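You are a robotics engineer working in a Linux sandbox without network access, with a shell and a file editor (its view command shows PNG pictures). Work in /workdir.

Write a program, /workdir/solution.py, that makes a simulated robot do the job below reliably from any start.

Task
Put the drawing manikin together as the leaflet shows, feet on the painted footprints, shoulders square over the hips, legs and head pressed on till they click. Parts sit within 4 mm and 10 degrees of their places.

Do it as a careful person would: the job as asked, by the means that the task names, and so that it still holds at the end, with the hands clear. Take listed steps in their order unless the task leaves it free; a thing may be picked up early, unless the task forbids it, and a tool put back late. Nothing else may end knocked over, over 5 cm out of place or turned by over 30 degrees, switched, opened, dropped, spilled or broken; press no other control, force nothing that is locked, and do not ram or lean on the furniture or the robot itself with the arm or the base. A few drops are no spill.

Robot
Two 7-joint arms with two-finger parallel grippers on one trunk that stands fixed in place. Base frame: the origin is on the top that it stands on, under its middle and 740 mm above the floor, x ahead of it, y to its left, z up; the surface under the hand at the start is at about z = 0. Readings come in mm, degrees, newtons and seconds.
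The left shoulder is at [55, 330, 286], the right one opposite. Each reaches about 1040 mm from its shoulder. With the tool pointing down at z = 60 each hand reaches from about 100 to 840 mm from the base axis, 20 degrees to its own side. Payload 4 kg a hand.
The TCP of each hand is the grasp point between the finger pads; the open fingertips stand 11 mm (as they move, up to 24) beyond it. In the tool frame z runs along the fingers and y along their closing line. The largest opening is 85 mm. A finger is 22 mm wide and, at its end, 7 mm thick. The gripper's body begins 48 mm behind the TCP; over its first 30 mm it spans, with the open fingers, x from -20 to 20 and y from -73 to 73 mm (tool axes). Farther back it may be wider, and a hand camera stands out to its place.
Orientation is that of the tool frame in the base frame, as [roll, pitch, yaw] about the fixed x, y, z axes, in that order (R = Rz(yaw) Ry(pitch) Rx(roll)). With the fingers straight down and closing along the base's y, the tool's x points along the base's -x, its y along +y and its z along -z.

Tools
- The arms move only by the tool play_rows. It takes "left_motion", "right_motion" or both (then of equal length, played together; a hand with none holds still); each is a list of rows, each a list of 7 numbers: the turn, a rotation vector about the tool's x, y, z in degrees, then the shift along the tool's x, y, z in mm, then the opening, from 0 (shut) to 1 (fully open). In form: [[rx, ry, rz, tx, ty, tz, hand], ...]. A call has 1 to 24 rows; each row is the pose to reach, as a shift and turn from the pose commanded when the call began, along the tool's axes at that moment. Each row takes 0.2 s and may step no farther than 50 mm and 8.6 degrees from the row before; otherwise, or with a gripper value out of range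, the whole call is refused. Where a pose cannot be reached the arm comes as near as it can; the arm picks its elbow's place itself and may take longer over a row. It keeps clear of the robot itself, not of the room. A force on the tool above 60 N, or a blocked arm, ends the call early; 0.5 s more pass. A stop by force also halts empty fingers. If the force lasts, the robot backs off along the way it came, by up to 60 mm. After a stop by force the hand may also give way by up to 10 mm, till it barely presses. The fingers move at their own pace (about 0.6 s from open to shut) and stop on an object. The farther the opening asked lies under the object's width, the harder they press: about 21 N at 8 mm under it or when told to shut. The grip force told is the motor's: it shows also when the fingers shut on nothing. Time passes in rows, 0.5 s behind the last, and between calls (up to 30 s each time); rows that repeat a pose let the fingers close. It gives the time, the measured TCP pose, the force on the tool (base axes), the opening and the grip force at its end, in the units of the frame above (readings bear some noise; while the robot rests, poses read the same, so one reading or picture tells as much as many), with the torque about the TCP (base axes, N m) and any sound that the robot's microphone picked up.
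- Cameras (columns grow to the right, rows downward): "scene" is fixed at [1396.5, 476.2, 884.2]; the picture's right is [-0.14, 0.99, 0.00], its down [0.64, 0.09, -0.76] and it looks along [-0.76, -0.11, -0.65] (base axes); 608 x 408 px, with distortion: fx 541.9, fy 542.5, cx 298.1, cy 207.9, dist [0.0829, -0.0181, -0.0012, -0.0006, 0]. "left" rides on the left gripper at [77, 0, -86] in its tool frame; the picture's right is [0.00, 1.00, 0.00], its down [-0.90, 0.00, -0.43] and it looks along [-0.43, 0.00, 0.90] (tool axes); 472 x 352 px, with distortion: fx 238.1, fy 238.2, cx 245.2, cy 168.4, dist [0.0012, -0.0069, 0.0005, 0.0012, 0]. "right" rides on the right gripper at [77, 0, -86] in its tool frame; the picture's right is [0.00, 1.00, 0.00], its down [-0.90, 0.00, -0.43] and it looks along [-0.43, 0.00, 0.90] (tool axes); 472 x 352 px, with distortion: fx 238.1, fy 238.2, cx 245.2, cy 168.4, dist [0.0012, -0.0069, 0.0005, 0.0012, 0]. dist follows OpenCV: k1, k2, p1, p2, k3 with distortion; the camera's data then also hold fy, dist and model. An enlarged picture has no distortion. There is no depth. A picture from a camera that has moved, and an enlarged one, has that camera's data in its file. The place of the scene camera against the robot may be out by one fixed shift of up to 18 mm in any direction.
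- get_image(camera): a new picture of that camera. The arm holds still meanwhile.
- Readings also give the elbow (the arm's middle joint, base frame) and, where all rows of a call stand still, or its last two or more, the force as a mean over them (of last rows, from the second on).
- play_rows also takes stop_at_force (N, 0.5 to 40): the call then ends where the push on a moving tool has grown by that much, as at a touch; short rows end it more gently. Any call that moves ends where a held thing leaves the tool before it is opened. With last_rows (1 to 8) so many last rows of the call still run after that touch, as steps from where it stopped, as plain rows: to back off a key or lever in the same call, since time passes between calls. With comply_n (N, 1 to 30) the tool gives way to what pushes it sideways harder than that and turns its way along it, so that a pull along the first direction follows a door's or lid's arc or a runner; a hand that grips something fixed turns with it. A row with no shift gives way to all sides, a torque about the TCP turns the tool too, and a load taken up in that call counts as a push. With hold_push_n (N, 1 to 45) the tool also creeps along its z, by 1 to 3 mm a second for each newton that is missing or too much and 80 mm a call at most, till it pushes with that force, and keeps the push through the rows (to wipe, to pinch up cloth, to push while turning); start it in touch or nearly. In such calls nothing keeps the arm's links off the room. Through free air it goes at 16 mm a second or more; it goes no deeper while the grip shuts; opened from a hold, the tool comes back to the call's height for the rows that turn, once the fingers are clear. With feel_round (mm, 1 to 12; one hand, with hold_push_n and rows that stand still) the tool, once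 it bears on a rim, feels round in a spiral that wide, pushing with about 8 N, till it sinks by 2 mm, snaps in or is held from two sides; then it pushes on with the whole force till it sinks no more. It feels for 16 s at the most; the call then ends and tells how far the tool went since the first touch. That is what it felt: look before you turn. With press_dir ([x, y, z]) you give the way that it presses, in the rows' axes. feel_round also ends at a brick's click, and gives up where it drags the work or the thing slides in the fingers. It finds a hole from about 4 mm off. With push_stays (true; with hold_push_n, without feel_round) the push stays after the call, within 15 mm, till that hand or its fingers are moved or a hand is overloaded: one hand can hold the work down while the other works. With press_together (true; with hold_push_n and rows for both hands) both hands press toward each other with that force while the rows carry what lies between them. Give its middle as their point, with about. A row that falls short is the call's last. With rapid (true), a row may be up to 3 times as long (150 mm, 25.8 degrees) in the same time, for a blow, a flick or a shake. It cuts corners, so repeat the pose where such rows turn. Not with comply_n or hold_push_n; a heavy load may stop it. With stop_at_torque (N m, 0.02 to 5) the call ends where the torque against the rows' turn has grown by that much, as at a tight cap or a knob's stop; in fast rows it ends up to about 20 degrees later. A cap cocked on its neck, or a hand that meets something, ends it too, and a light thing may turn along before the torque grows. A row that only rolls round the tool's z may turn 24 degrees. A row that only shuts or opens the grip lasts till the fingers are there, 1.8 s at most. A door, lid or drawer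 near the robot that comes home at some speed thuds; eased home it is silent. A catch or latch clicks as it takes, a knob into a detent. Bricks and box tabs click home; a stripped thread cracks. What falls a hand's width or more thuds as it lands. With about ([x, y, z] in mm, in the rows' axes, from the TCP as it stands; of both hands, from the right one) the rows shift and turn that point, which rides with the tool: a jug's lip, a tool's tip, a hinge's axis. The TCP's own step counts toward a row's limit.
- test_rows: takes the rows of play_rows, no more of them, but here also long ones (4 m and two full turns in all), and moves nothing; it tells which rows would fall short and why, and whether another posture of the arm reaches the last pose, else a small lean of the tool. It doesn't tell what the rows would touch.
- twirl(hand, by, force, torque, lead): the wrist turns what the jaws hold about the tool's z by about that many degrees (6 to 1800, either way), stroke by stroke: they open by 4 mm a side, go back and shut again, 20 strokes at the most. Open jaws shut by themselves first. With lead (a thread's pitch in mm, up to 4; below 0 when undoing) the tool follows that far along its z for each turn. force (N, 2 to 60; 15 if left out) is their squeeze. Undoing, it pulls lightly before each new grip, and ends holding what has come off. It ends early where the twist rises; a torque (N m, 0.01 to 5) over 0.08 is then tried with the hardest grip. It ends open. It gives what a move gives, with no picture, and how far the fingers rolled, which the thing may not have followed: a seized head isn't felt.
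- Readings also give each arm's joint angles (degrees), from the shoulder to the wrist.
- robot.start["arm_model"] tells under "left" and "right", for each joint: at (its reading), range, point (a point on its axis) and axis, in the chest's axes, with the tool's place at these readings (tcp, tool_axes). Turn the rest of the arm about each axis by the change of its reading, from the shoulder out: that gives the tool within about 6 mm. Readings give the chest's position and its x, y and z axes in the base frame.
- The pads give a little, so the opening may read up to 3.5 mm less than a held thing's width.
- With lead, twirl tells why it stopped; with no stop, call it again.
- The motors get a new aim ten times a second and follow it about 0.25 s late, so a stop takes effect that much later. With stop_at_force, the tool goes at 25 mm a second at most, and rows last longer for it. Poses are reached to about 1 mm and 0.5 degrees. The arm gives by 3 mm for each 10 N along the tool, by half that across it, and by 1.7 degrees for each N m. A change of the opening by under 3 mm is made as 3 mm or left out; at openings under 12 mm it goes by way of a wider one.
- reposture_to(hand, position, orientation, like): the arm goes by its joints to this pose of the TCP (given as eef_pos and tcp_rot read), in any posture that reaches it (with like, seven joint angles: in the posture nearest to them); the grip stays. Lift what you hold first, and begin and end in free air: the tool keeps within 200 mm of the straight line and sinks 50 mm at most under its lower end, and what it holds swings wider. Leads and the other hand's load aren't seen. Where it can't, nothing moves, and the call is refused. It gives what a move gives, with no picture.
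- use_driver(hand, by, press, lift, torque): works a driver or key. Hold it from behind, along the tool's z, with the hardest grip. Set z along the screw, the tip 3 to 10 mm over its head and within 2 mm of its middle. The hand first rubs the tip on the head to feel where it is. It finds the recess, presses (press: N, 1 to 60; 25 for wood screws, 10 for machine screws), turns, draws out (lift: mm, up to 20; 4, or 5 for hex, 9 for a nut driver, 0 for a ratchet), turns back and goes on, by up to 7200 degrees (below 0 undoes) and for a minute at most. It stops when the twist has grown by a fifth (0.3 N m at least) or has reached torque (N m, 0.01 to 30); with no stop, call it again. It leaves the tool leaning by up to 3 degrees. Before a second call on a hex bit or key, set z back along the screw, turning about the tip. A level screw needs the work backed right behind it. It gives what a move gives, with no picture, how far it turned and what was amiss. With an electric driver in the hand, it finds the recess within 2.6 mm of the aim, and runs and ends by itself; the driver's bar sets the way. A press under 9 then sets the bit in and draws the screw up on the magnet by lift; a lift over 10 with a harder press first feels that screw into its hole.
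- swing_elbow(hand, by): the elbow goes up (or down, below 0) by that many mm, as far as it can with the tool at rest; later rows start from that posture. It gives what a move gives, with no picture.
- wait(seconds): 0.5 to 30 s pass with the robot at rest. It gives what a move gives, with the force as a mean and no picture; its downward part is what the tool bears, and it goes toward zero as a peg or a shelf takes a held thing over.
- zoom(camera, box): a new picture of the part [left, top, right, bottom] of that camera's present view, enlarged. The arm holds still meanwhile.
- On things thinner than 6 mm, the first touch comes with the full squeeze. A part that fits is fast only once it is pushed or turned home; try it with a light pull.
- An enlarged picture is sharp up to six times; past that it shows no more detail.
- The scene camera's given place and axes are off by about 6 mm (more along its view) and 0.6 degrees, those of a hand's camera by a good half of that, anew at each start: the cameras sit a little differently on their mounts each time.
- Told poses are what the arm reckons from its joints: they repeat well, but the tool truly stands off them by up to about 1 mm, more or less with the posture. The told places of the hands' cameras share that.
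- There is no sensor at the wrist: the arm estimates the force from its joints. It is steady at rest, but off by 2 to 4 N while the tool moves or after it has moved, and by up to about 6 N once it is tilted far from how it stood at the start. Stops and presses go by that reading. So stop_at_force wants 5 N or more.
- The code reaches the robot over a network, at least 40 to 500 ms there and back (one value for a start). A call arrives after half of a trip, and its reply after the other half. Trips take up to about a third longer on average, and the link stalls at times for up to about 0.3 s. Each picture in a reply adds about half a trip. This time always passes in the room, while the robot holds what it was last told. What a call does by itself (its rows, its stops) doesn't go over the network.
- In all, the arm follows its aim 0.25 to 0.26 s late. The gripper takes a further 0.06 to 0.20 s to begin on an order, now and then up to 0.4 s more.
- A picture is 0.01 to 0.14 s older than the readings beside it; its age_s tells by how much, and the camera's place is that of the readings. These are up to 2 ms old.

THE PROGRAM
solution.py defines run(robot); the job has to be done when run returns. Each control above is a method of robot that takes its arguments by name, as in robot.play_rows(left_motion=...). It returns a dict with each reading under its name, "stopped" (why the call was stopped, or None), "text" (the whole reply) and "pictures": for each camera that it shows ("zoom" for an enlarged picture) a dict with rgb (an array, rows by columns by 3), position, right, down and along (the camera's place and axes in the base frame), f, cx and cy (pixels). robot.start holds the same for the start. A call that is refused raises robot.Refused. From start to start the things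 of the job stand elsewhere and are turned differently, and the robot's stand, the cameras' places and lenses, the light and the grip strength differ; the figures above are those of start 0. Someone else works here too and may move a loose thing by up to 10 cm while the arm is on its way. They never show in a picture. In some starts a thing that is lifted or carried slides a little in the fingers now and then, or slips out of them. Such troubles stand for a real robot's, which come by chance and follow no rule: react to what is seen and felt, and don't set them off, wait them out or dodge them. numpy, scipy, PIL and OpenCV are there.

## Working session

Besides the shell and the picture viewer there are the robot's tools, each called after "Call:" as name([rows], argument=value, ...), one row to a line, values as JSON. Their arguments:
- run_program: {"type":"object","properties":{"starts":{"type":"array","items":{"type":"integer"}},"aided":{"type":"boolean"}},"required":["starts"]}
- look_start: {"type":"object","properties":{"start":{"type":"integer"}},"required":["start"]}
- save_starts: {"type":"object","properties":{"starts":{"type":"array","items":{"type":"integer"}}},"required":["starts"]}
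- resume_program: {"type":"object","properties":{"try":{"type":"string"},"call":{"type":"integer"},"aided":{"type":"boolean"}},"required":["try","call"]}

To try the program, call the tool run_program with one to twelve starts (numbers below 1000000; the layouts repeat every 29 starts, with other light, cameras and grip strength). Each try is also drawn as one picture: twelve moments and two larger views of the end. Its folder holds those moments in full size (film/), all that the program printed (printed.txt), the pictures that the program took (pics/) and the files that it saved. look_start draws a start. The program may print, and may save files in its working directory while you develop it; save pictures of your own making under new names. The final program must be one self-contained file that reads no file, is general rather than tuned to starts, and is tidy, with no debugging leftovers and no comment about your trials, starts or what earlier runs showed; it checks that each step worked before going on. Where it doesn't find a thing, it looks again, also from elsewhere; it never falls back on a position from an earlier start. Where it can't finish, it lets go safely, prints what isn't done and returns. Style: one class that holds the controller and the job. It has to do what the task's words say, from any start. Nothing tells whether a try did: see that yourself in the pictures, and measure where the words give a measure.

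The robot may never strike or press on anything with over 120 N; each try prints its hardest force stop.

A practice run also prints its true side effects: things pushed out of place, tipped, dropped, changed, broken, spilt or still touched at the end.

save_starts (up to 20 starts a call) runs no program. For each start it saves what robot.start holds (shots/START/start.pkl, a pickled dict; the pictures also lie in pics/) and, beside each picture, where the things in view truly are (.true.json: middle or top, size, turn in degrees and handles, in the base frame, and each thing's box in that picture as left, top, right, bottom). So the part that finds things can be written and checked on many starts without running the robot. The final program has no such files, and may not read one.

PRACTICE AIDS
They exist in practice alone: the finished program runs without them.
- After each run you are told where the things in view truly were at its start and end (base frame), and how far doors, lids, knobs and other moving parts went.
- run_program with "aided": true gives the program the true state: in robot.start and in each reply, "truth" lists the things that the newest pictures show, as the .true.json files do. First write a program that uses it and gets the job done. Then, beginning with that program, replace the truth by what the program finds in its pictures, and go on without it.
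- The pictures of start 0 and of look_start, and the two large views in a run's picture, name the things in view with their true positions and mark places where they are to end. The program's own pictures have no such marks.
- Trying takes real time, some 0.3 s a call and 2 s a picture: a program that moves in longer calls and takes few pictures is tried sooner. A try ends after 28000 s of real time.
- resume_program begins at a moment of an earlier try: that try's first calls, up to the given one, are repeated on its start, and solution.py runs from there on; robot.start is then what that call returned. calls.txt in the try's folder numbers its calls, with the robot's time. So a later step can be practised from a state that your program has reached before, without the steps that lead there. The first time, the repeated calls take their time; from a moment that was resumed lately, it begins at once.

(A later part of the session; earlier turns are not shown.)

```bash
cd /workdir; ls; wc -l src/*.py; ls runs | tail -20
```

```text
dev
pics
runs
shots
solution.py
src
src_ctx10
src_ctx12a
src_ctx4
src_ctx5
src_ctx6
src_ctx8
src_ctx9
start0
   354 src/10_head.py
   168 src/15_shapes.py
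    78 src/17_parts.py
   202 src/20_vision.py
   170 src/25_detect.py
   440 src/30_motion.py
   300 src/40_look.py
   425 src/50_job.py
   240 src/60_main.py
  2377 total
033_start202
035_start0
035_start2
035_start5
036_start5
037_start203
037_start206
037_start210
037_start216
037_start221
037_start224
037_start227
037_start231
038_start1
038_start14
038_start17
038_start19
038_start6
038_start9
900_fake8
```

```bash
cd /workdir; cat src/50_job.py
```

```text
    # ------------------------------------------------------------ where a part may go

    def support(self, kind):
        """The parts of the figure that show where the seats of a kind are."""
        return [t for t in self.figure if t.kind in PARTS[kind].rests_on]

    def seat_pose(self, kind, seat):
        carrier = self.support(kind)[0]
        return carrier.place @ inverse(carrier.seat) @ seat

    def free_seats(self, kind):
        return [seat for seat in PARTS[kind].seats if not any(t.seat is seat for t in self.figure)]

    def seat_goals(self, kind):
        """The poses in which the next part of a kind may be left on the figure."""
        goals = []
        for seat in self.free_seats(kind):
            place = self.seat_pose(kind, seat)
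            aside = 12 * unit((place @ inverse(seat))[:2, :2] @ seat[:2, 3])
            goals += [SimpleNamespace(place=place @ shift(z=drop) @ same, seat=seat, entry=PARTS[kind].entry - drop,
                                      aside=aside, drawback=8 * drop)
                      for drop in PARTS[kind].drops for same in symmetries(kind)]
        return goals

    def resting_goals(self, thing):
        """Poses in which a part may be set down on the board, upright if it can stand, to be taken anew."""
        body, (hand, best_distance) = SHAPES[thing.kind], (self.far, 600) if thing.kind == "arm" else (self.near, 460)
        grid = apply(self.board, [(x, y, 10) for x in range(-300, 301, 20) for y in range(-100, 101, 20)])
        blocks = [b for t in self.loose + self.figure if t is not thing for b in body_blocks(SHAPES[t.kind], t.place)]
        room = gaps(grid[:, None] + 10 * UP, np.zeros(1), blocks + self.robot_blocks(self.hand), 110).min(1)
        merit = room - 0.15 * np.abs(np.linalg.norm((grid - self.arms[hand].shoulder)[:, :2], axis=1) - best_distance)
        axes = pose(axes=thing.rest[:3, :3])
        rests = [(axes, 150)] + [(np.eye(4), 0)] * (thing.kind != "arm")
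        goals = []
        for _ in range(4):
            i = merit.argmax()
            for rest, drawback in rests:
                points, centre = apply(rest, body.points), apply(rest, body.centre)
                if np.linalg.norm((points - centre)[:, :2], axis=1).max() + 8 < room[i]:
                    goals += [SimpleNamespace(
                        place=pose(grid[i]) @ turn("z", yaw) @ shift(*-centre[:2], -points[:, 2].min()) @ rest, seat=None,
                        entry=2, aside=(0, 0), drawback=drawback + (110 - merit[i]) / 2) for yaw in range(0, 360, 30)]
            merit[np.linalg.norm(grid - grid[i], axis=1) < 110] = -1e3
        return goals

    def offering_goals(self):
        """Poses between the two hands in which an arm may be held upright for the near one to take it."""
        side = np.sign(self.arms[self.near].shoulder[1])
        return [SimpleNamespace(place=shift(x, side * y, 260) @ turn("z", yaw), entry=0, aside=(0, 0), drawback=0)
                for x, y in ((420, 100), (520, 100), (440, 0)) for yaw in range(0, 360, 30)]

    def is_offering(self, thing):
        """Whether a part is one that the working hand has to pass on to the other."""
        return thing.kind == "arm" and self.hand == self.far

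    # ------------------------------------------------------------ choosing a grip

    @staticmethod
    def pick_stops(grip):
        """The tool's poses before, at and after taking a part."""
        return [grip @ shift(z=-70), grip, shift(z=35) @ grip]

    @staticmethod
    def put_stops(goal, hold):
        """The tool's poses before, just above, at and after setting a part down."""
        tool = goal.place @ inverse(hold)
        above = shift(z=goal.entry + 4) @ tool
        return [shift(*goal.aside, 22) @ above, above, tool, tool @ shift(z=-55)]

    def usable_grips(self, thing, blocks):
        """The grips of a part for which the hand has room; where that is scarce, the fingers get less play."""
        grips, own, usable = grips_of(thing), body_blocks(SHAPES[thing.kind], thing.place), []
        if self.is_offering(thing):
            grips = [grip for grip in grips if grip.site[2, 3] < -50 and grip.tool[2, 0] < -0.9]
        picks = np.array([thing.place @ grip.tool for grip in grips]).reshape(-1, 4, 4)
        left, widths = within_reach(self.arms[self.hand], picks), np.array([grip.width for grip in grips])
        for play, margin, drawback in ((PICK_PLAY, 1.2, 0), (PICK_PLAY / 2, 0.4, 90)):
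            for width in set(widths[left]):
                some = np.flatnonzero(left & (widths == width))
                some = some[(hand_gap(picks[some], jaws(width, play), blocks) > margin)
                            & (hand_gap(picks[some], hand_spheres(width + play), own) > 1)]
                usable += [changed(grips[i], play=play, drawback=grips[i].drawback + drawback) for i in some]
                left[some] = False
        return usable

    def misgivings(self, tools):
        """A cost for tool poses that are like those of failed attempts."""
        return sum(60 * ((np.linalg.norm(tools[..., :3, 3] - aim[:3, 3], axis=-1) < 25) & (turning(tools, aim) < 25))
                   for aim in self.failed_aims)

    def pairings(self, thing, goals, blocks):
        """Grips and goals at which the hand has room, with their costs, cheapest first."""
        grips = self.usable_grips(thing, blocks)
        if not grips or not goals:
            return
        tools, widths = np.array([grip.tool for grip in grips]), np.array([grip.width for grip in grips])
        picks, puts = thing.place @ tools, np.array([goal.place for goal in goals])[None] @ tools[:, None]
        costs = np.array([grip.drawback for grip in grips]) + tilt(picks) + turning(self.tool(self.hand), picks) / 10
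        costs = costs[:, None] + 1.3 * tilt(puts) + turning(picks[:, None], puts) / 10 + [goal.drawback for goal in goals]
        costs += self.misgivings(picks[:, None]) + self.misgivings(puts)
        order = np.argsort(costs, None)
        order = order[((tilt(puts) < 93) & within_reach(self.arms[self.hand], puts)).ravel()[order]]
        for first in range(0, min(len(order), 60000), 1500):
            i, j = np.unravel_index(order[first:first + 1500], costs.shape)
            free = np.zeros(len(i), bool)
            for width in set(widths[i]):
                some = widths[i] == width
                free[some] = hand_gap(puts[i[some], j[some]], jaws(width, PUT_PLAY), blocks) > 0.8
            yield from ((costs[a, b], grips[a], goals[b]) for a, b in zip(i[free], j[free]))

    def entries(self, stops, blocks, spheres):
        """The postures at the first of some poses from which rows lead through the rest.

        Those are left out whose upper arm stands as in a posture to which no way was found."""
        hand = self.hand
        joints = postures(self.arms[hand], stops[0]) if hand_gap(np.array(stops), spheres, blocks).min() > 0.3 else []
        if len(joints) and self.cut_off:
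            joints = joints[cdist(joints[:, :3:2], self.cut_off, "chebyshev").min(1) > 20]
        return joints[self.path_test(hand, stops, blocks, spheres)(joints)] if len(joints) else []

    def choose_grip(self, thing, goals):
        """The grip that serves best to take a part to one of some goals, or None."""
        blocks, now, known = self.obstacles(self.hand, but=thing), self.joints(self.hand)[None] * JOINT_COSTS, {}

        def weighted_entries(stops, spheres):
            key = np.round(stops[1], 1).tobytes()
            if key not in known:
                known[key] = np.reshape(self.entries(stops, blocks, spheres), (-1, 7)) * JOINT_COSTS
            return known[key]

        best, tried = None, 0
        for cost, grip, goal in self.pairings(thing, goals, blocks):
            if len(known) > 900 or (best is not None and (cost >= best.cost or tried > 60)):
                break
            first = weighted_entries(self.pick_stops(thing.place @ grip.tool), jaws(grip.width, grip.play))
            then = len(first) and weighted_entries(self.put_stops(goal, inverse(grip.tool)), jaws(grip.width, PUT_PLAY))
            if len(first) and len(then):
                cost += (cdist(first, now, "chebyshev") + cdist(first, then, "chebyshev")).min()
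                cost += 40 / min(len(first), len(then))
                tried += 1
                if best is None or cost < best.cost:
                    best = changed(grip, cost=cost)
        return best

    def choose_goal(self, goals):
        """The goal to which the held part can best be taken, or None."""
        hand, best, least = self.hand, None, np.inf
        blocks, spheres = self.obstacles(hand), jaws(self.width(hand), PUT_PLAY)
        for goal in goals:
            stops = self.put_stops(goal, self.held.hold)
            cost = 1.3 * tilt(stops[0]) + goal.drawback + self.misgivings(stops[2])
            joints = self.entries(stops, blocks, spheres) if cost < least and tilt(stops[0]) < 105 else []
            if len(joints):
                cost += np.abs((joints - self.joints(hand)) * JOINT_COSTS).max(1).min() + 40 / len(joints)
                if cost < least:
                    best, least = goal, cost
        if best is None:
            self.cut_off = []
        return best

    def choose_part(self, things):
        """One of some like parts with a grip for it: for its seat if there is one, else for setting it down anew.

        A part that lies goes first, while the figure leaves more room for a slanted hand. The far hand seats none."""
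        for thing in things:
            thing.rest = thing.place
        things = sorted(things, key=lambda thing: is_upright(thing.kind, thing.place))
        for to_seat in (True, False)[self.hand == self.far:]:
            for thing in things:
                if self.is_offering(thing):
                    goals = self.offering_goals()
                else:
                    goals = self.seat_goals(thing.kind) if to_seat else self.resting_goals(thing)
                grip = self.choose_grip(thing, goals)
                if grip is not None:
                    return thing, grip
        self.cut_off = []
        raise RuntimeError(f"the hand has no room to take the {things[0].kind}")

    # ------------------------------------------------------------ taking a part

    def set_roll(self, views, thing):
        """Turns a limb about its length to where the views show its foot or hook, if that is elsewhere."""
        views, axis = self.amid(views, [thing]), shift(x=PARTS[thing.kind].sites[0][0])
        rolls = np.arange(-180, 180, 4)
        places = [thing.place @ axis @ turn("z", roll) @ inverse(axis) for roll in rolls]
        best = np.argmax([evidence(views, SHAPES[thing.kind], place) for place in places] + 15 * (np.abs(rolls) < 15))
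        if abs(rolls[best]) > 15:
            thing.place = places[best]

    def confirm(self, views, thing):
        """Sets a resting thing's place right from views of it."""
        pivot = pose(apply(thing.place, SHAPES[thing.kind].centre))
        upright = abs(thing.place[2, 2]) > 0.99 and thing.kind != "arm"
        doubt = (2.3, 2.3, 0.8, 0.2, 0.2, 5) if upright else (3, 3, 1.2, 3, 3, 4)
        moved, share = self.measure(views, [thing], pivot, doubt, 5)
        if share < (0.3 if is_hanging(thing) else 0.42):
            self.forget(thing)
            self.last_seen = [thing.place[:3, 3]]
            raise RuntimeError(f"the {thing.kind} is not where it was")
        thing.place = moved @ thing.place
        if thing.kind in LIMBS and not is_hanging(thing):
            self.set_roll(views, thing)

    def way_in(self, thing, grip):
        """The stops for taking a part, and the test that a posture at the first one has to pass."""
        stops = self.pick_stops(thing.place @ grip.tool)
        self.aim = stops[1]
        return stops, self.path_test(self.hand, stops, self.obstacles(self.hand, but=thing), jaws(grip.width, grip.play))

    def close_on(self, thing, grip, views):
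        """Brings the fingers round a part, after one more look at it, and shuts them.

        Tells to which side, along their closing line, the part has drawn the tool."""
        hand, opening = self.hand, grip.width + grip.play
        stops, passable = self.way_in(thing, grip)
        if not self.visit(hand, stops[:1], lambda _: passable, opening):
            raise RuntimeError(f"the hand can't get at the {thing.kind}")
        self.confirm(views + [self.look_at(hand, [thing], 10)], thing)
        if turning(thing.place @ grip.tool, stops[1]) > 15:
            raise RuntimeError(f"the {thing.kind} is turned otherwise than it seemed")
        stops = self.pick_stops(thing.place @ grip.tool)
        path = between(self.tool(hand), stops[1] @ shift(z=-55), step=5)
        self.play(hand, path + between(path[-1], stops[1], step=5), stop_at_force=9)
        arrived = self.tool(hand)
        if apart(arrived, stops[1])[0] > 3:
            self.line(hand, stops[0], step=20)
            raise RuntimeError(f"the hand met something on its way to the {thing.kind}")
        self.set_grip(hand, 0)
        if not -5 < self.width(hand) - grip.width < 2.5:
            self.set_grip(hand, opening)
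            self.line(hand, stops[0], step=20)
            raise RuntimeError(f"the fingers missed the {thing.kind}")
        return np.copysign(1, (inverse(arrived) @ self.tool(hand))[1, 3])

    def lift_off(self, thing, grip, side):
        """Lifts a gripped part gently. Tells where the tool was before.

        A hook binds in its slot if it is gripped off centre; then the fingers take it anew, a little to one side."""
        hand, first = self.hand, self.tool(self.hand)
        for aside in (0, 2, -2, 3.5, -3.5):
            if aside:
                self.play(hand, [first @ shift(y=side * aside)] * 3, stop_at_force=9)
                self.set_grip(hand, 0)
            gripped = self.tool(hand)
            self.play(hand, [shift(z=z) @ gripped for z in (*range(1, 12), *range(12, 37, 3))], stop_at_force=7)
            if self.tool(hand)[2, 3] > gripped[2, 3] + 11 or self.width(hand) < 5:
                return gripped
            self.set_grip(hand, grip.width + grip.play)
        self.line(hand, first @ shift(z=-70), step=20)
        raise RuntimeError(f"the {thing.kind} doesn't come free")

    def take(self, things):
        """Takes one of some like parts, from where it rests or from the far hand, and lifts it."""
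        hand = self.hand
        thing, grip = self.choose_part(things)
        stops, passable = self.way_in(thing, grip)
        self.stand_off(hand, stops[0], joined([thing]).points, passable, grip.width + grip.play)
        self.scan(hand, thing)
        if not any(t is thing for t in self.loose):
            self.last_seen = [thing.place[:3, 3]]
            raise RuntimeError(f"the {thing.kind} is not where it was")
        view = self.look_at(hand, [thing], 10)
        self.confirm([view], thing)
        thing, grip = self.choose_part([thing])
        side = self.close_on(thing, grip, [view])
        if hand == self.near and self.is_gripping(self.far):
            self.hand = self.far
            self.let_go()
            self.work_with(hand)
        hold = inverse(self.lift_off(thing, grip, side)) @ thing.place
        thing.hand, thing.site, thing.hold = hand, grip.site, shift(y=-(hold @ grip.site)[1, 3]) @ hold
        thing.place, thing.attempts = self.tool(hand) @ thing.hold, 0
        self.forget(thing)
        self.held = thing
        self.check_grip()

    def measure_hold(self, view):
        """Sets right how the held part sits in the fingers. Any part may slide there, and a limb may swing far."""
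        thing, tool = self.held, self.tool(self.hand)
        views, body = self.amid([view], [thing]), joined([thing])
        pivot, swing = pose((thing.place @ thing.site)[:3, 3], tool[:3, :3]), 4 if PARTS[thing.kind].spins <= 2 else 0.7
        little, much = (3, 0.4, 1, 1, swing, 3), (5, 0.4, 4, 2, 3 * swing, 8)
        swung = [pivot @ turn("y", angle) @ inverse(pivot) for angle in range(-39, 40, 6) if thing.kind in LIMBS]
        best, most = None, 0.3
        for doubt, reach, starts in ((little, 1.5, []), (little, 3, []), (much, 3, []), (much, 4, swung)):
            if most < (0.55 if starts else 0.72):
                moved, share = best_fit(views, body, pivot, doubt, reach, 0.8, starts)
                if share > most + 0.08:
                    best, most = moved, share
        if best is None:
            raise RuntimeError(f"can't tell how the {thing.kind} sits in the fingers")
        if thing.kind in LIMBS and most < 0.85:
            length = best @ pose(pivot[:3, 3], thing.place[:3, :3])
            rolled = [fit(views, body, pivot, much, 2.5, length @ turn("z", angle) @ inverse(length) @ best)
                      for angle in range(-24, 25, 6)]
            best = max([best] + rolled, key=lambda moved: evidence(views, body, moved) + 8 * (moved is best))
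        thing.place = best @ thing.place
        thing.hold = inverse(tool) @ thing.place

    # ------------------------------------------------------------ putting a part down

    def seat_points(self, kind, seat):
        """The points of the figure that show best where a seat is."""
        points = joined(self.support(kind)).points
        return points[points[:, 2] > self.seat_pose(kind, seat)[2, 3] - 40]

    def move_figure(self, first, moved):
        """Notes a motion of a part of the figure, and of all that has been put on since."""
        for thing in self.figure[[t is first for t in self.figure].index(True):]:
            thing.place = moved @ thing.place

    def measure_seat(self, views, kind, seat):
        """Sets the figure's place right from views of the parts that carry a seat. Tells by what motion.

        All views together give the height; the last one, from where the hand is now, has the last word."""
        support, before, seen = self.support(kind), self.seat_pose(kind, seat), False
        for some, doubt in [(views, (3, 3, 0.7, 0.3, 0.3, 3)), (views[-1:], (0.7, 0.7, 0.2, 0.1, 0.1, 1))][:len(views)]:
            moved, share = self.measure(some, support, self.seat_pose(kind, seat), doubt)
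            if share > 0.45:
                self.move_figure(support[0], moved)
                seen = True
        self.surprises = 0 if seen else self.surprises + 1
        if not seen:
            raise RuntimeError(f"the seat of the {kind} is not where it was")
        return self.seat_pose(kind, seat) @ inverse(before)

    def way_down(self, goal):
        """The stops for setting the held part down, and the test that a posture at the first one has to pass."""
        hand, stops = self.hand, self.put_stops(goal, self.held.hold)
        self.aim = stops[2]
        return stops, self.path_test(hand, stops, self.obstacles(hand), jaws(self.width(hand), PUT_PLAY))

    def bring_over(self, goal):
        """Carries the held part to just over its seat, measuring both from two sides."""
        hand, thing, views = self.hand, self.held, []
        stops, passable = self.way_down(goal)
        self.stand_off(hand, stops[0], self.seat_points(thing.kind, goal.seat), passable)
        for there in (False, True):
            stops, passable = self.way_down(goal)
            if there and not self.visit(hand, stops[:1], lambda _: passable):
                raise RuntimeError(f"the {thing.kind} can't be brought to its place")
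            self.measure_hold(self.look_at(hand, [thing], 10))
            views.append(self.look(hand, self.seat_points(thing.kind, goal.seat), 10))
            goal.place = self.measure_seat(views, thing.kind, goal.seat) @ goal.place

    def press(self, force, path, **options):
        """Presses straight down while the tool follows a path."""
        self.play(self.hand, path, hold_push_n=force, press_dir=(-self.tool(self.hand)[2, :3]).tolist(), **options)

    def work_down(self, base, height):
        """Feels round with a gripped part that has stuck, and rocks it about its base, till the tool is at a height."""
        hand, base = self.hand, apply(inverse(self.tool(self.hand)), base)
        if self.tool(hand)[2, 3] > height:
            self.press(11, [self.tool(hand)] * 2, feel_round=4)
        if self.tool(hand)[2, 3] > height:
            self.press(11, [self.tool(hand) @ pose(base) @ turn("y", angle) @ pose(-base)
                            for angle in 6 * np.sin(np.radians(np.arange(0, 361, 20)))])

    def insert(self, goal):
        """Lowers the held part onto its seat, feeling for the way in if it has to, and presses it on if it clicks."""
        hand, thing, clicks = self.hand, self.held, self.clicks
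        stops, snug = self.put_stops(goal, thing.hold), PARTS[thing.kind].clicks
        self.play(hand, between(self.tool(hand), stops[1], step=5) + [stops[1]], stop_at_force=8)
        self.line(hand, shift(z=-1) @ stops[2], step=2, stop_at_force=7)
        self.work_down(thing.place[:3, 3], stops[2][2, 3] + (goal.entry - 2.5 if snug else 3))
        if self.tool(hand)[2, 3] > stops[2][2, 3] + goal.entry - (2.5 if snug else 4.5):
            self.line(hand, stops[0], step=10)
            raise RuntimeError(f"the {thing.kind} doesn't go onto its seat")
        for force in (22, 26, 32):
            if snug and self.clicks == clicks and self.tool(hand)[2, 3] > stops[2][2, 3] - 4:
                self.press(force, [self.tool(hand)] * 5)
        thing.clicked, thing.pressed = self.clicks > clicks, False

    def let_go(self):
        """Opens the fingers a little and draws them back."""
        hand, self.held = self.hand, None
        self.set_grip(hand, self.width(hand) + PUT_PLAY + 1)
        self.line(hand, self.tool(hand) @ shift(z=-55), step=15)

    def seat(self, goal):
        """Puts the held part on the figure."""
        thing = self.held
        self.bring_over(goal)
        self.insert(goal)
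        thing.seat, thing.place = goal.seat, self.seat_pose(thing.kind, goal.seat)
        self.figure.append(thing)
        self.unchecked = thing
        self.let_go()

    def carry_to(self, goals):
        """Carries the held part to just over one of some goals. Tells which, and the tool's pose for leaving it there."""
        goal = self.choose_goal(goals)
        if goal is not None:
            stops, passable = self.way_down(goal)
            if self.visit(self.hand, stops[:1], lambda _: passable):
                return goal, stops[2]
        raise RuntimeError(f"there is no place to take the {self.held.kind} to")

    def set_down(self):
        """Sets the held part down on a free spot of the board."""
        thing = self.held
        goal, tool = self.carry_to(self.resting_goals(thing))
        self.line(self.hand, shift(z=-3) @ tool, step=3, stop_at_force=6)
        thing.place = goal.place
        self.loose.append(thing)
        self.let_go()

    def hand_over(self):
        """Has the far hand hold an arm upright by the forearm, and the near one take it by the shoulder.

        An arm that lies on its side can't be gripped so that the fingers fit beside the chest."""
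        thing, rest = self.held, self.held.rest
        self.carry_to(self.offering_goals())
        self.measure_hold(self.look_at(self.far, [thing], 10))
        self.held, self.hand, self.cut_off = None, self.near, []
        self.loose.append(thing)
        try:
            self.take([thing])
        finally:
            if self.is_gripping(self.far):
                self.work_with(self.far)
                self.forget(thing)
                self.held, thing.rest = thing, rest
```

```bash
cd /workdir; cat src/60_main.py
```

```text
    # ------------------------------------------------------------ checking the figure

    def inspect(self, thing):
        """Measures how a part sits on the figure. Tells how far it is above its seat, or None if it isn't seen."""
        points = np.vstack([self.seat_points(thing.kind, thing.seat), joined([thing]).points])
        view = self.look(self.hand, points, 10)
        try:
            self.measure_seat([view], thing.kind, thing.seat)
        except RuntimeError:
            return None
        seat = self.seat_pose(thing.kind, thing.seat)
        off, most = None, 0.45
        for rise in np.linspace(0, PARTS[thing.kind].entry, 2 + (PARTS[thing.kind].entry > 15)):
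            thing.place = seat @ shift(z=rise)
            moved, share = self.measure([view], [thing], thing.place, (0.4, 0.4, 4, 2, 2, 5), grow=0.3)
            if share > most + 0.05:
                off, most = inverse(seat) @ moved @ thing.place, share
            if most > 0.6:
                break
        thing.place = seat
        if off is None:
            return None
        if PARTS[thing.kind].spins <= 2:
            thing.place = seat @ turn("z", heading(off))
        return off[2, 3]

    def inspect_anew(self, thing):
        """As inspect, but from one other side after another till the part is seen."""
        for x, y in CIRCLE[::11] * 50:
            if self.face(self.hand, apply(self.seat_pose(thing.kind, thing.seat), (x, y, 0)), 240):
                rise = self.inspect(thing)
                if rise is not None:
                    return rise
        return None

    def twist(self, thing):
        """By how much a part of the figure is turned against the one that carries it."""
        return wrap(heading(inverse(self.seat_pose(thing.kind, thing.seat)) @ thing.place), 180)

    def press_home(self, thing):
        """Presses on the top of a part with the shut fingers."""
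        hand = self.hand
        top = apply(thing.place, (0, 0, SHAPES[thing.kind].points[:, 2].max())) + fingertip(0) * UP
        blocks, spheres = self.obstacles(hand, but=thing), hand_spheres(0)
        goals = [pose(top + 22 * UP) @ turn("z", yaw) @ turn("x", 180) @ shift(y=3) for yaw in range(0, 360, 30)]
        if not self.visit_nearest(hand, goals, lambda goal: self.path_test(hand, [goal, goal @ shift(z=25)], blocks, spheres), 0):
            raise RuntimeError(f"the hand can't get at the top of the {thing.kind}")
        above, clicks = self.tool(hand), self.clicks
        self.line(hand, above @ shift(z=25), step=3, stop_at_force=7)
        self.press(32, [self.tool(hand)] * 8)
        self.line(hand, above @ shift(z=-15), step=15)
        thing.clicked, thing.pressed = self.clicks > clicks, True

    def adjust(self, thing, rise):
        """Grips a part of the figure, and turns and pushes it to where it belongs."""
        hand, seat = self.hand, self.seat_pose(thing.kind, thing.seat)
        thing.place = shift(z=max(rise, 0)) @ thing.place
        grip = self.choose_grip(thing, [SimpleNamespace(place=seat, entry=rise, aside=(0, 0), drawback=0)])
        if grip is None:
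            raise RuntimeError(f"the hand has no room to set the {thing.kind} right")
        self.close_on(thing, grip, [])
        moved = pose(thing.place[:3, 3]) @ turn("z", -self.twist(thing)) @ pose(-thing.place[:3, 3])
        self.play(hand, between(self.tool(hand), moved @ self.tool(hand), step_angle=3))
        self.move_figure(thing, moved)
        self.work_down(thing.place[:3, 3], self.tool(hand)[2, 3] - rise + 2)
        thing.place = seat
        self.let_go()

    def check(self, thing):
        """Makes sure that the part put on last sits right, and the chest with it."""
        for _ in range(4):
            rise = self.inspect(thing)
            if rise is None:
                rise = self.inspect_anew(thing)
            if rise is None:
                self.search([thing.kind])
                if self.has_found([thing.kind]) or (PARTS[thing.kind].clicks and not thing.clicked):
                    self.figure, self.unchecked = self.figure[:-1], None
                    raise RuntimeError(f"the {thing.kind} has not stayed on its seat")
                print(f"The {thing.kind} doesn't show clearly on its seat, but it went on and lies nowhere else.")
                rise = 0.0
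            askew = [t for t in self.figure[1:]
                     if (t is thing or t.kind == "chest") and not t.clicked and abs(self.twist(t)) > 5.5]
            if askew:
                self.adjust(askew[0], 0)
            elif PARTS[thing.kind].clicks and not thing.clicked and (rise > 3 or not thing.pressed):
                self.press_home(thing)
            elif rise > 3 and not thing.clicked:
                self.adjust(thing, rise)
            else:
                self.unchecked = None
                return
        raise RuntimeError(f"the {thing.kind} doesn't sit right")

    def has_dropped_on(self, kind):
        """Whether two views show a part that was lost on its seat; if so, it counts as put on."""
        for seat in self.free_seats(kind):
            thing = SimpleNamespace(kind=kind, seat=seat, place=self.seat_pose(kind, seat), clicked=False, pressed=False)
            self.figure.append(thing)
            if self.inspect(thing) is not None and self.inspect_anew(thing) is not None:
                self.unchecked = thing
                return True
            self.figure.pop()
        return False

    # ------------------------------------------------------------ the job

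    def loose_parts(self, kind):
        """The loose parts of a kind; doubtful ones only where there are no others."""
        things = [t for t in self.loose if t.kind == kind]
        return [t for t in things if t.merit > SURE] or things

    def has_found(self, kinds):
        """Whether all loose parts of some kinds have been seen beyond doubt."""
        found = [t.kind for t in self.loose if t.kind in kinds and t.merit > SURE]
        return all(found.count(kind) >= self.sought().count(kind) for kind in kinds)

    def search(self, kinds):
        """Looks from one place after another till all parts of some kinds are found.

        It begins where a part was lost, goes over the board, and ends with a circle round the first place."""
        end = np.sign(apply(inverse(self.board), self.arms[self.hand].shoulder)[0])
        lost = [spot * (1, 1, 0) for spot in self.last_seen]
        circle = [spot + (x, y, 0) for spot in lost for x, y in CIRCLE[::4] * 230]
        for spot in lost + list(apply(self.board, STATIONS * (end, 1, 1))) + circle:
            if not self.has_found(kinds) and self.face(self.hand, spot, 400):
                self.scan(self.hand)
        if self.has_found(kinds):
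            self.last_seen = []

    def survey(self):
        """Finds the board and the parts, and moves the farther arm out of the way."""
        self.find_workplace()
        self.scan(self.far)
        self.work_with(self.near)
        self.set_grip(self.hand, 20)
        for spot in apply(self.board, STATIONS):
            if self.face(self.hand, spot, 400):
                self.calibrate(self.hand)
                if self.locate_board(self.hand):
                    break
        else:
            raise RuntimeError("the nearer hand gets no view of the board")
        self.scan(self.hand)
        self.search(PARTS)

    def fetch(self, kind):
        """Finds and takes the next part of a kind, unless it turns out to be on its seat.

        The far hand, if it is near enough, picks up an arm that lies, and has a turn where the near one keeps failing."""
        if not self.has_found([kind]):
            self.work_with(self.near)
            seat = self.seat_pose(kind, self.free_seats(kind)[0])
            if self.face(self.hand, seat[:3, 3], 240) and self.has_dropped_on(kind):
                return
            self.search([kind])
        things = self.loose_parts(kind)
        if not things:
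            self.surprises += 1
            raise RuntimeError(f"no {kind} is to be found")
        self.reaches += 1
        distance = min(np.linalg.norm(thing.place[:3, 3] - self.arms[self.far].shoulder) for thing in things)
        in_reach = distance < 850 and not any(map(is_hanging, things))
        far_turns = (1, 2) if kind == "arm" else (4, 5)
        self.work_with(self.far if self.reaches % 6 in far_turns and in_reach else self.near)
        self.take(things)
        self.reaches = 0

    def place_held(self):
        """Seats the held part, or sets it down if that can't be done. An arm from the rack is set down only at the last."""
        thing = self.held
        thing.attempts += 1
        hung = is_hanging(changed(thing, place=thing.rest))
        to_seat = thing.attempts <= (9 if hung else 3) and self.hand == self.near
        goal = self.choose_goal(self.seat_goals(thing.kind)) if to_seat else None
        if goal is not None:
            self.seat(goal)
        elif to_seat and hung:
            raise RuntimeError("there is no way to the arm's seat")
        elif self.is_offering(thing) and thing.attempts <= 3:
            self.hand_over()
        else:
            self.set_down()

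    def step(self):
        """Does what comes next."""
        if self.surprises >= 2:
            self.find_board_again()
        if self.unchecked is not None:
            self.check(self.unchecked)
        elif self.held is None:
            self.fetch(self.missing()[0])
        else:
            self.place_held()

    def assemble(self):
        """Takes step after step, and tries again what fails, for as long as the figure keeps growing."""
        most, idle = 0, 0
        while self.missing() or self.unchecked is not None:
            idle += 1
            if len(self.figure) > most:
                most, idle, self.failed_aims = len(self.figure), 0, []
            if self.wedged:
                raise RuntimeError("the arm is caught on something")
            if idle > 20:
                raise RuntimeError("too many attempts have failed")
            try:
                self.step()
            except RuntimeError as trouble:
                print(f"Trying again: {trouble}.")
                self.failed_aims.append(self.aim)

    def withdraw(self):
        """Lets go of what is still held and takes the hand away from the figure."""
        hand = self.hand
        if self.held is not None:
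            try:
                self.set_down()
            except RuntimeError:
                self.line(hand, shift(z=-self.tool(hand)[2, 3]) @ self.tool(hand), step=5, stop_at_force=6)
                self.let_go()
        self.visit_nearest(hand, [self.figure[0].place @ shift(x, y, 330) @ turn("z", yaw) @ turn("x", 180)
                                  for x, y in CIRCLE[::4] * 170 for yaw in range(0, 360, 45)])

    def build(self):
        try:
            self.survey()
            self.assemble()
            askew = [thing.kind for thing in self.figure[1:] if abs(self.twist(thing)) > 10]
            print(f"Not done: the {askew[0]} has locked askew." if askew else "The manikin is put together.")
        except RuntimeError as trouble:
            undone = [f"the {t.kind} set right" for t in [self.unchecked] if t] + [f"{kind} put on" for kind in self.missing()]
            print(f"Giving up: {trouble}. Not done: {', '.join(undone)}.")
        if self.overviews and not self.wedged:
            self.withdraw()


def run(robot):
    ManikinBuilder(robot).build()
```

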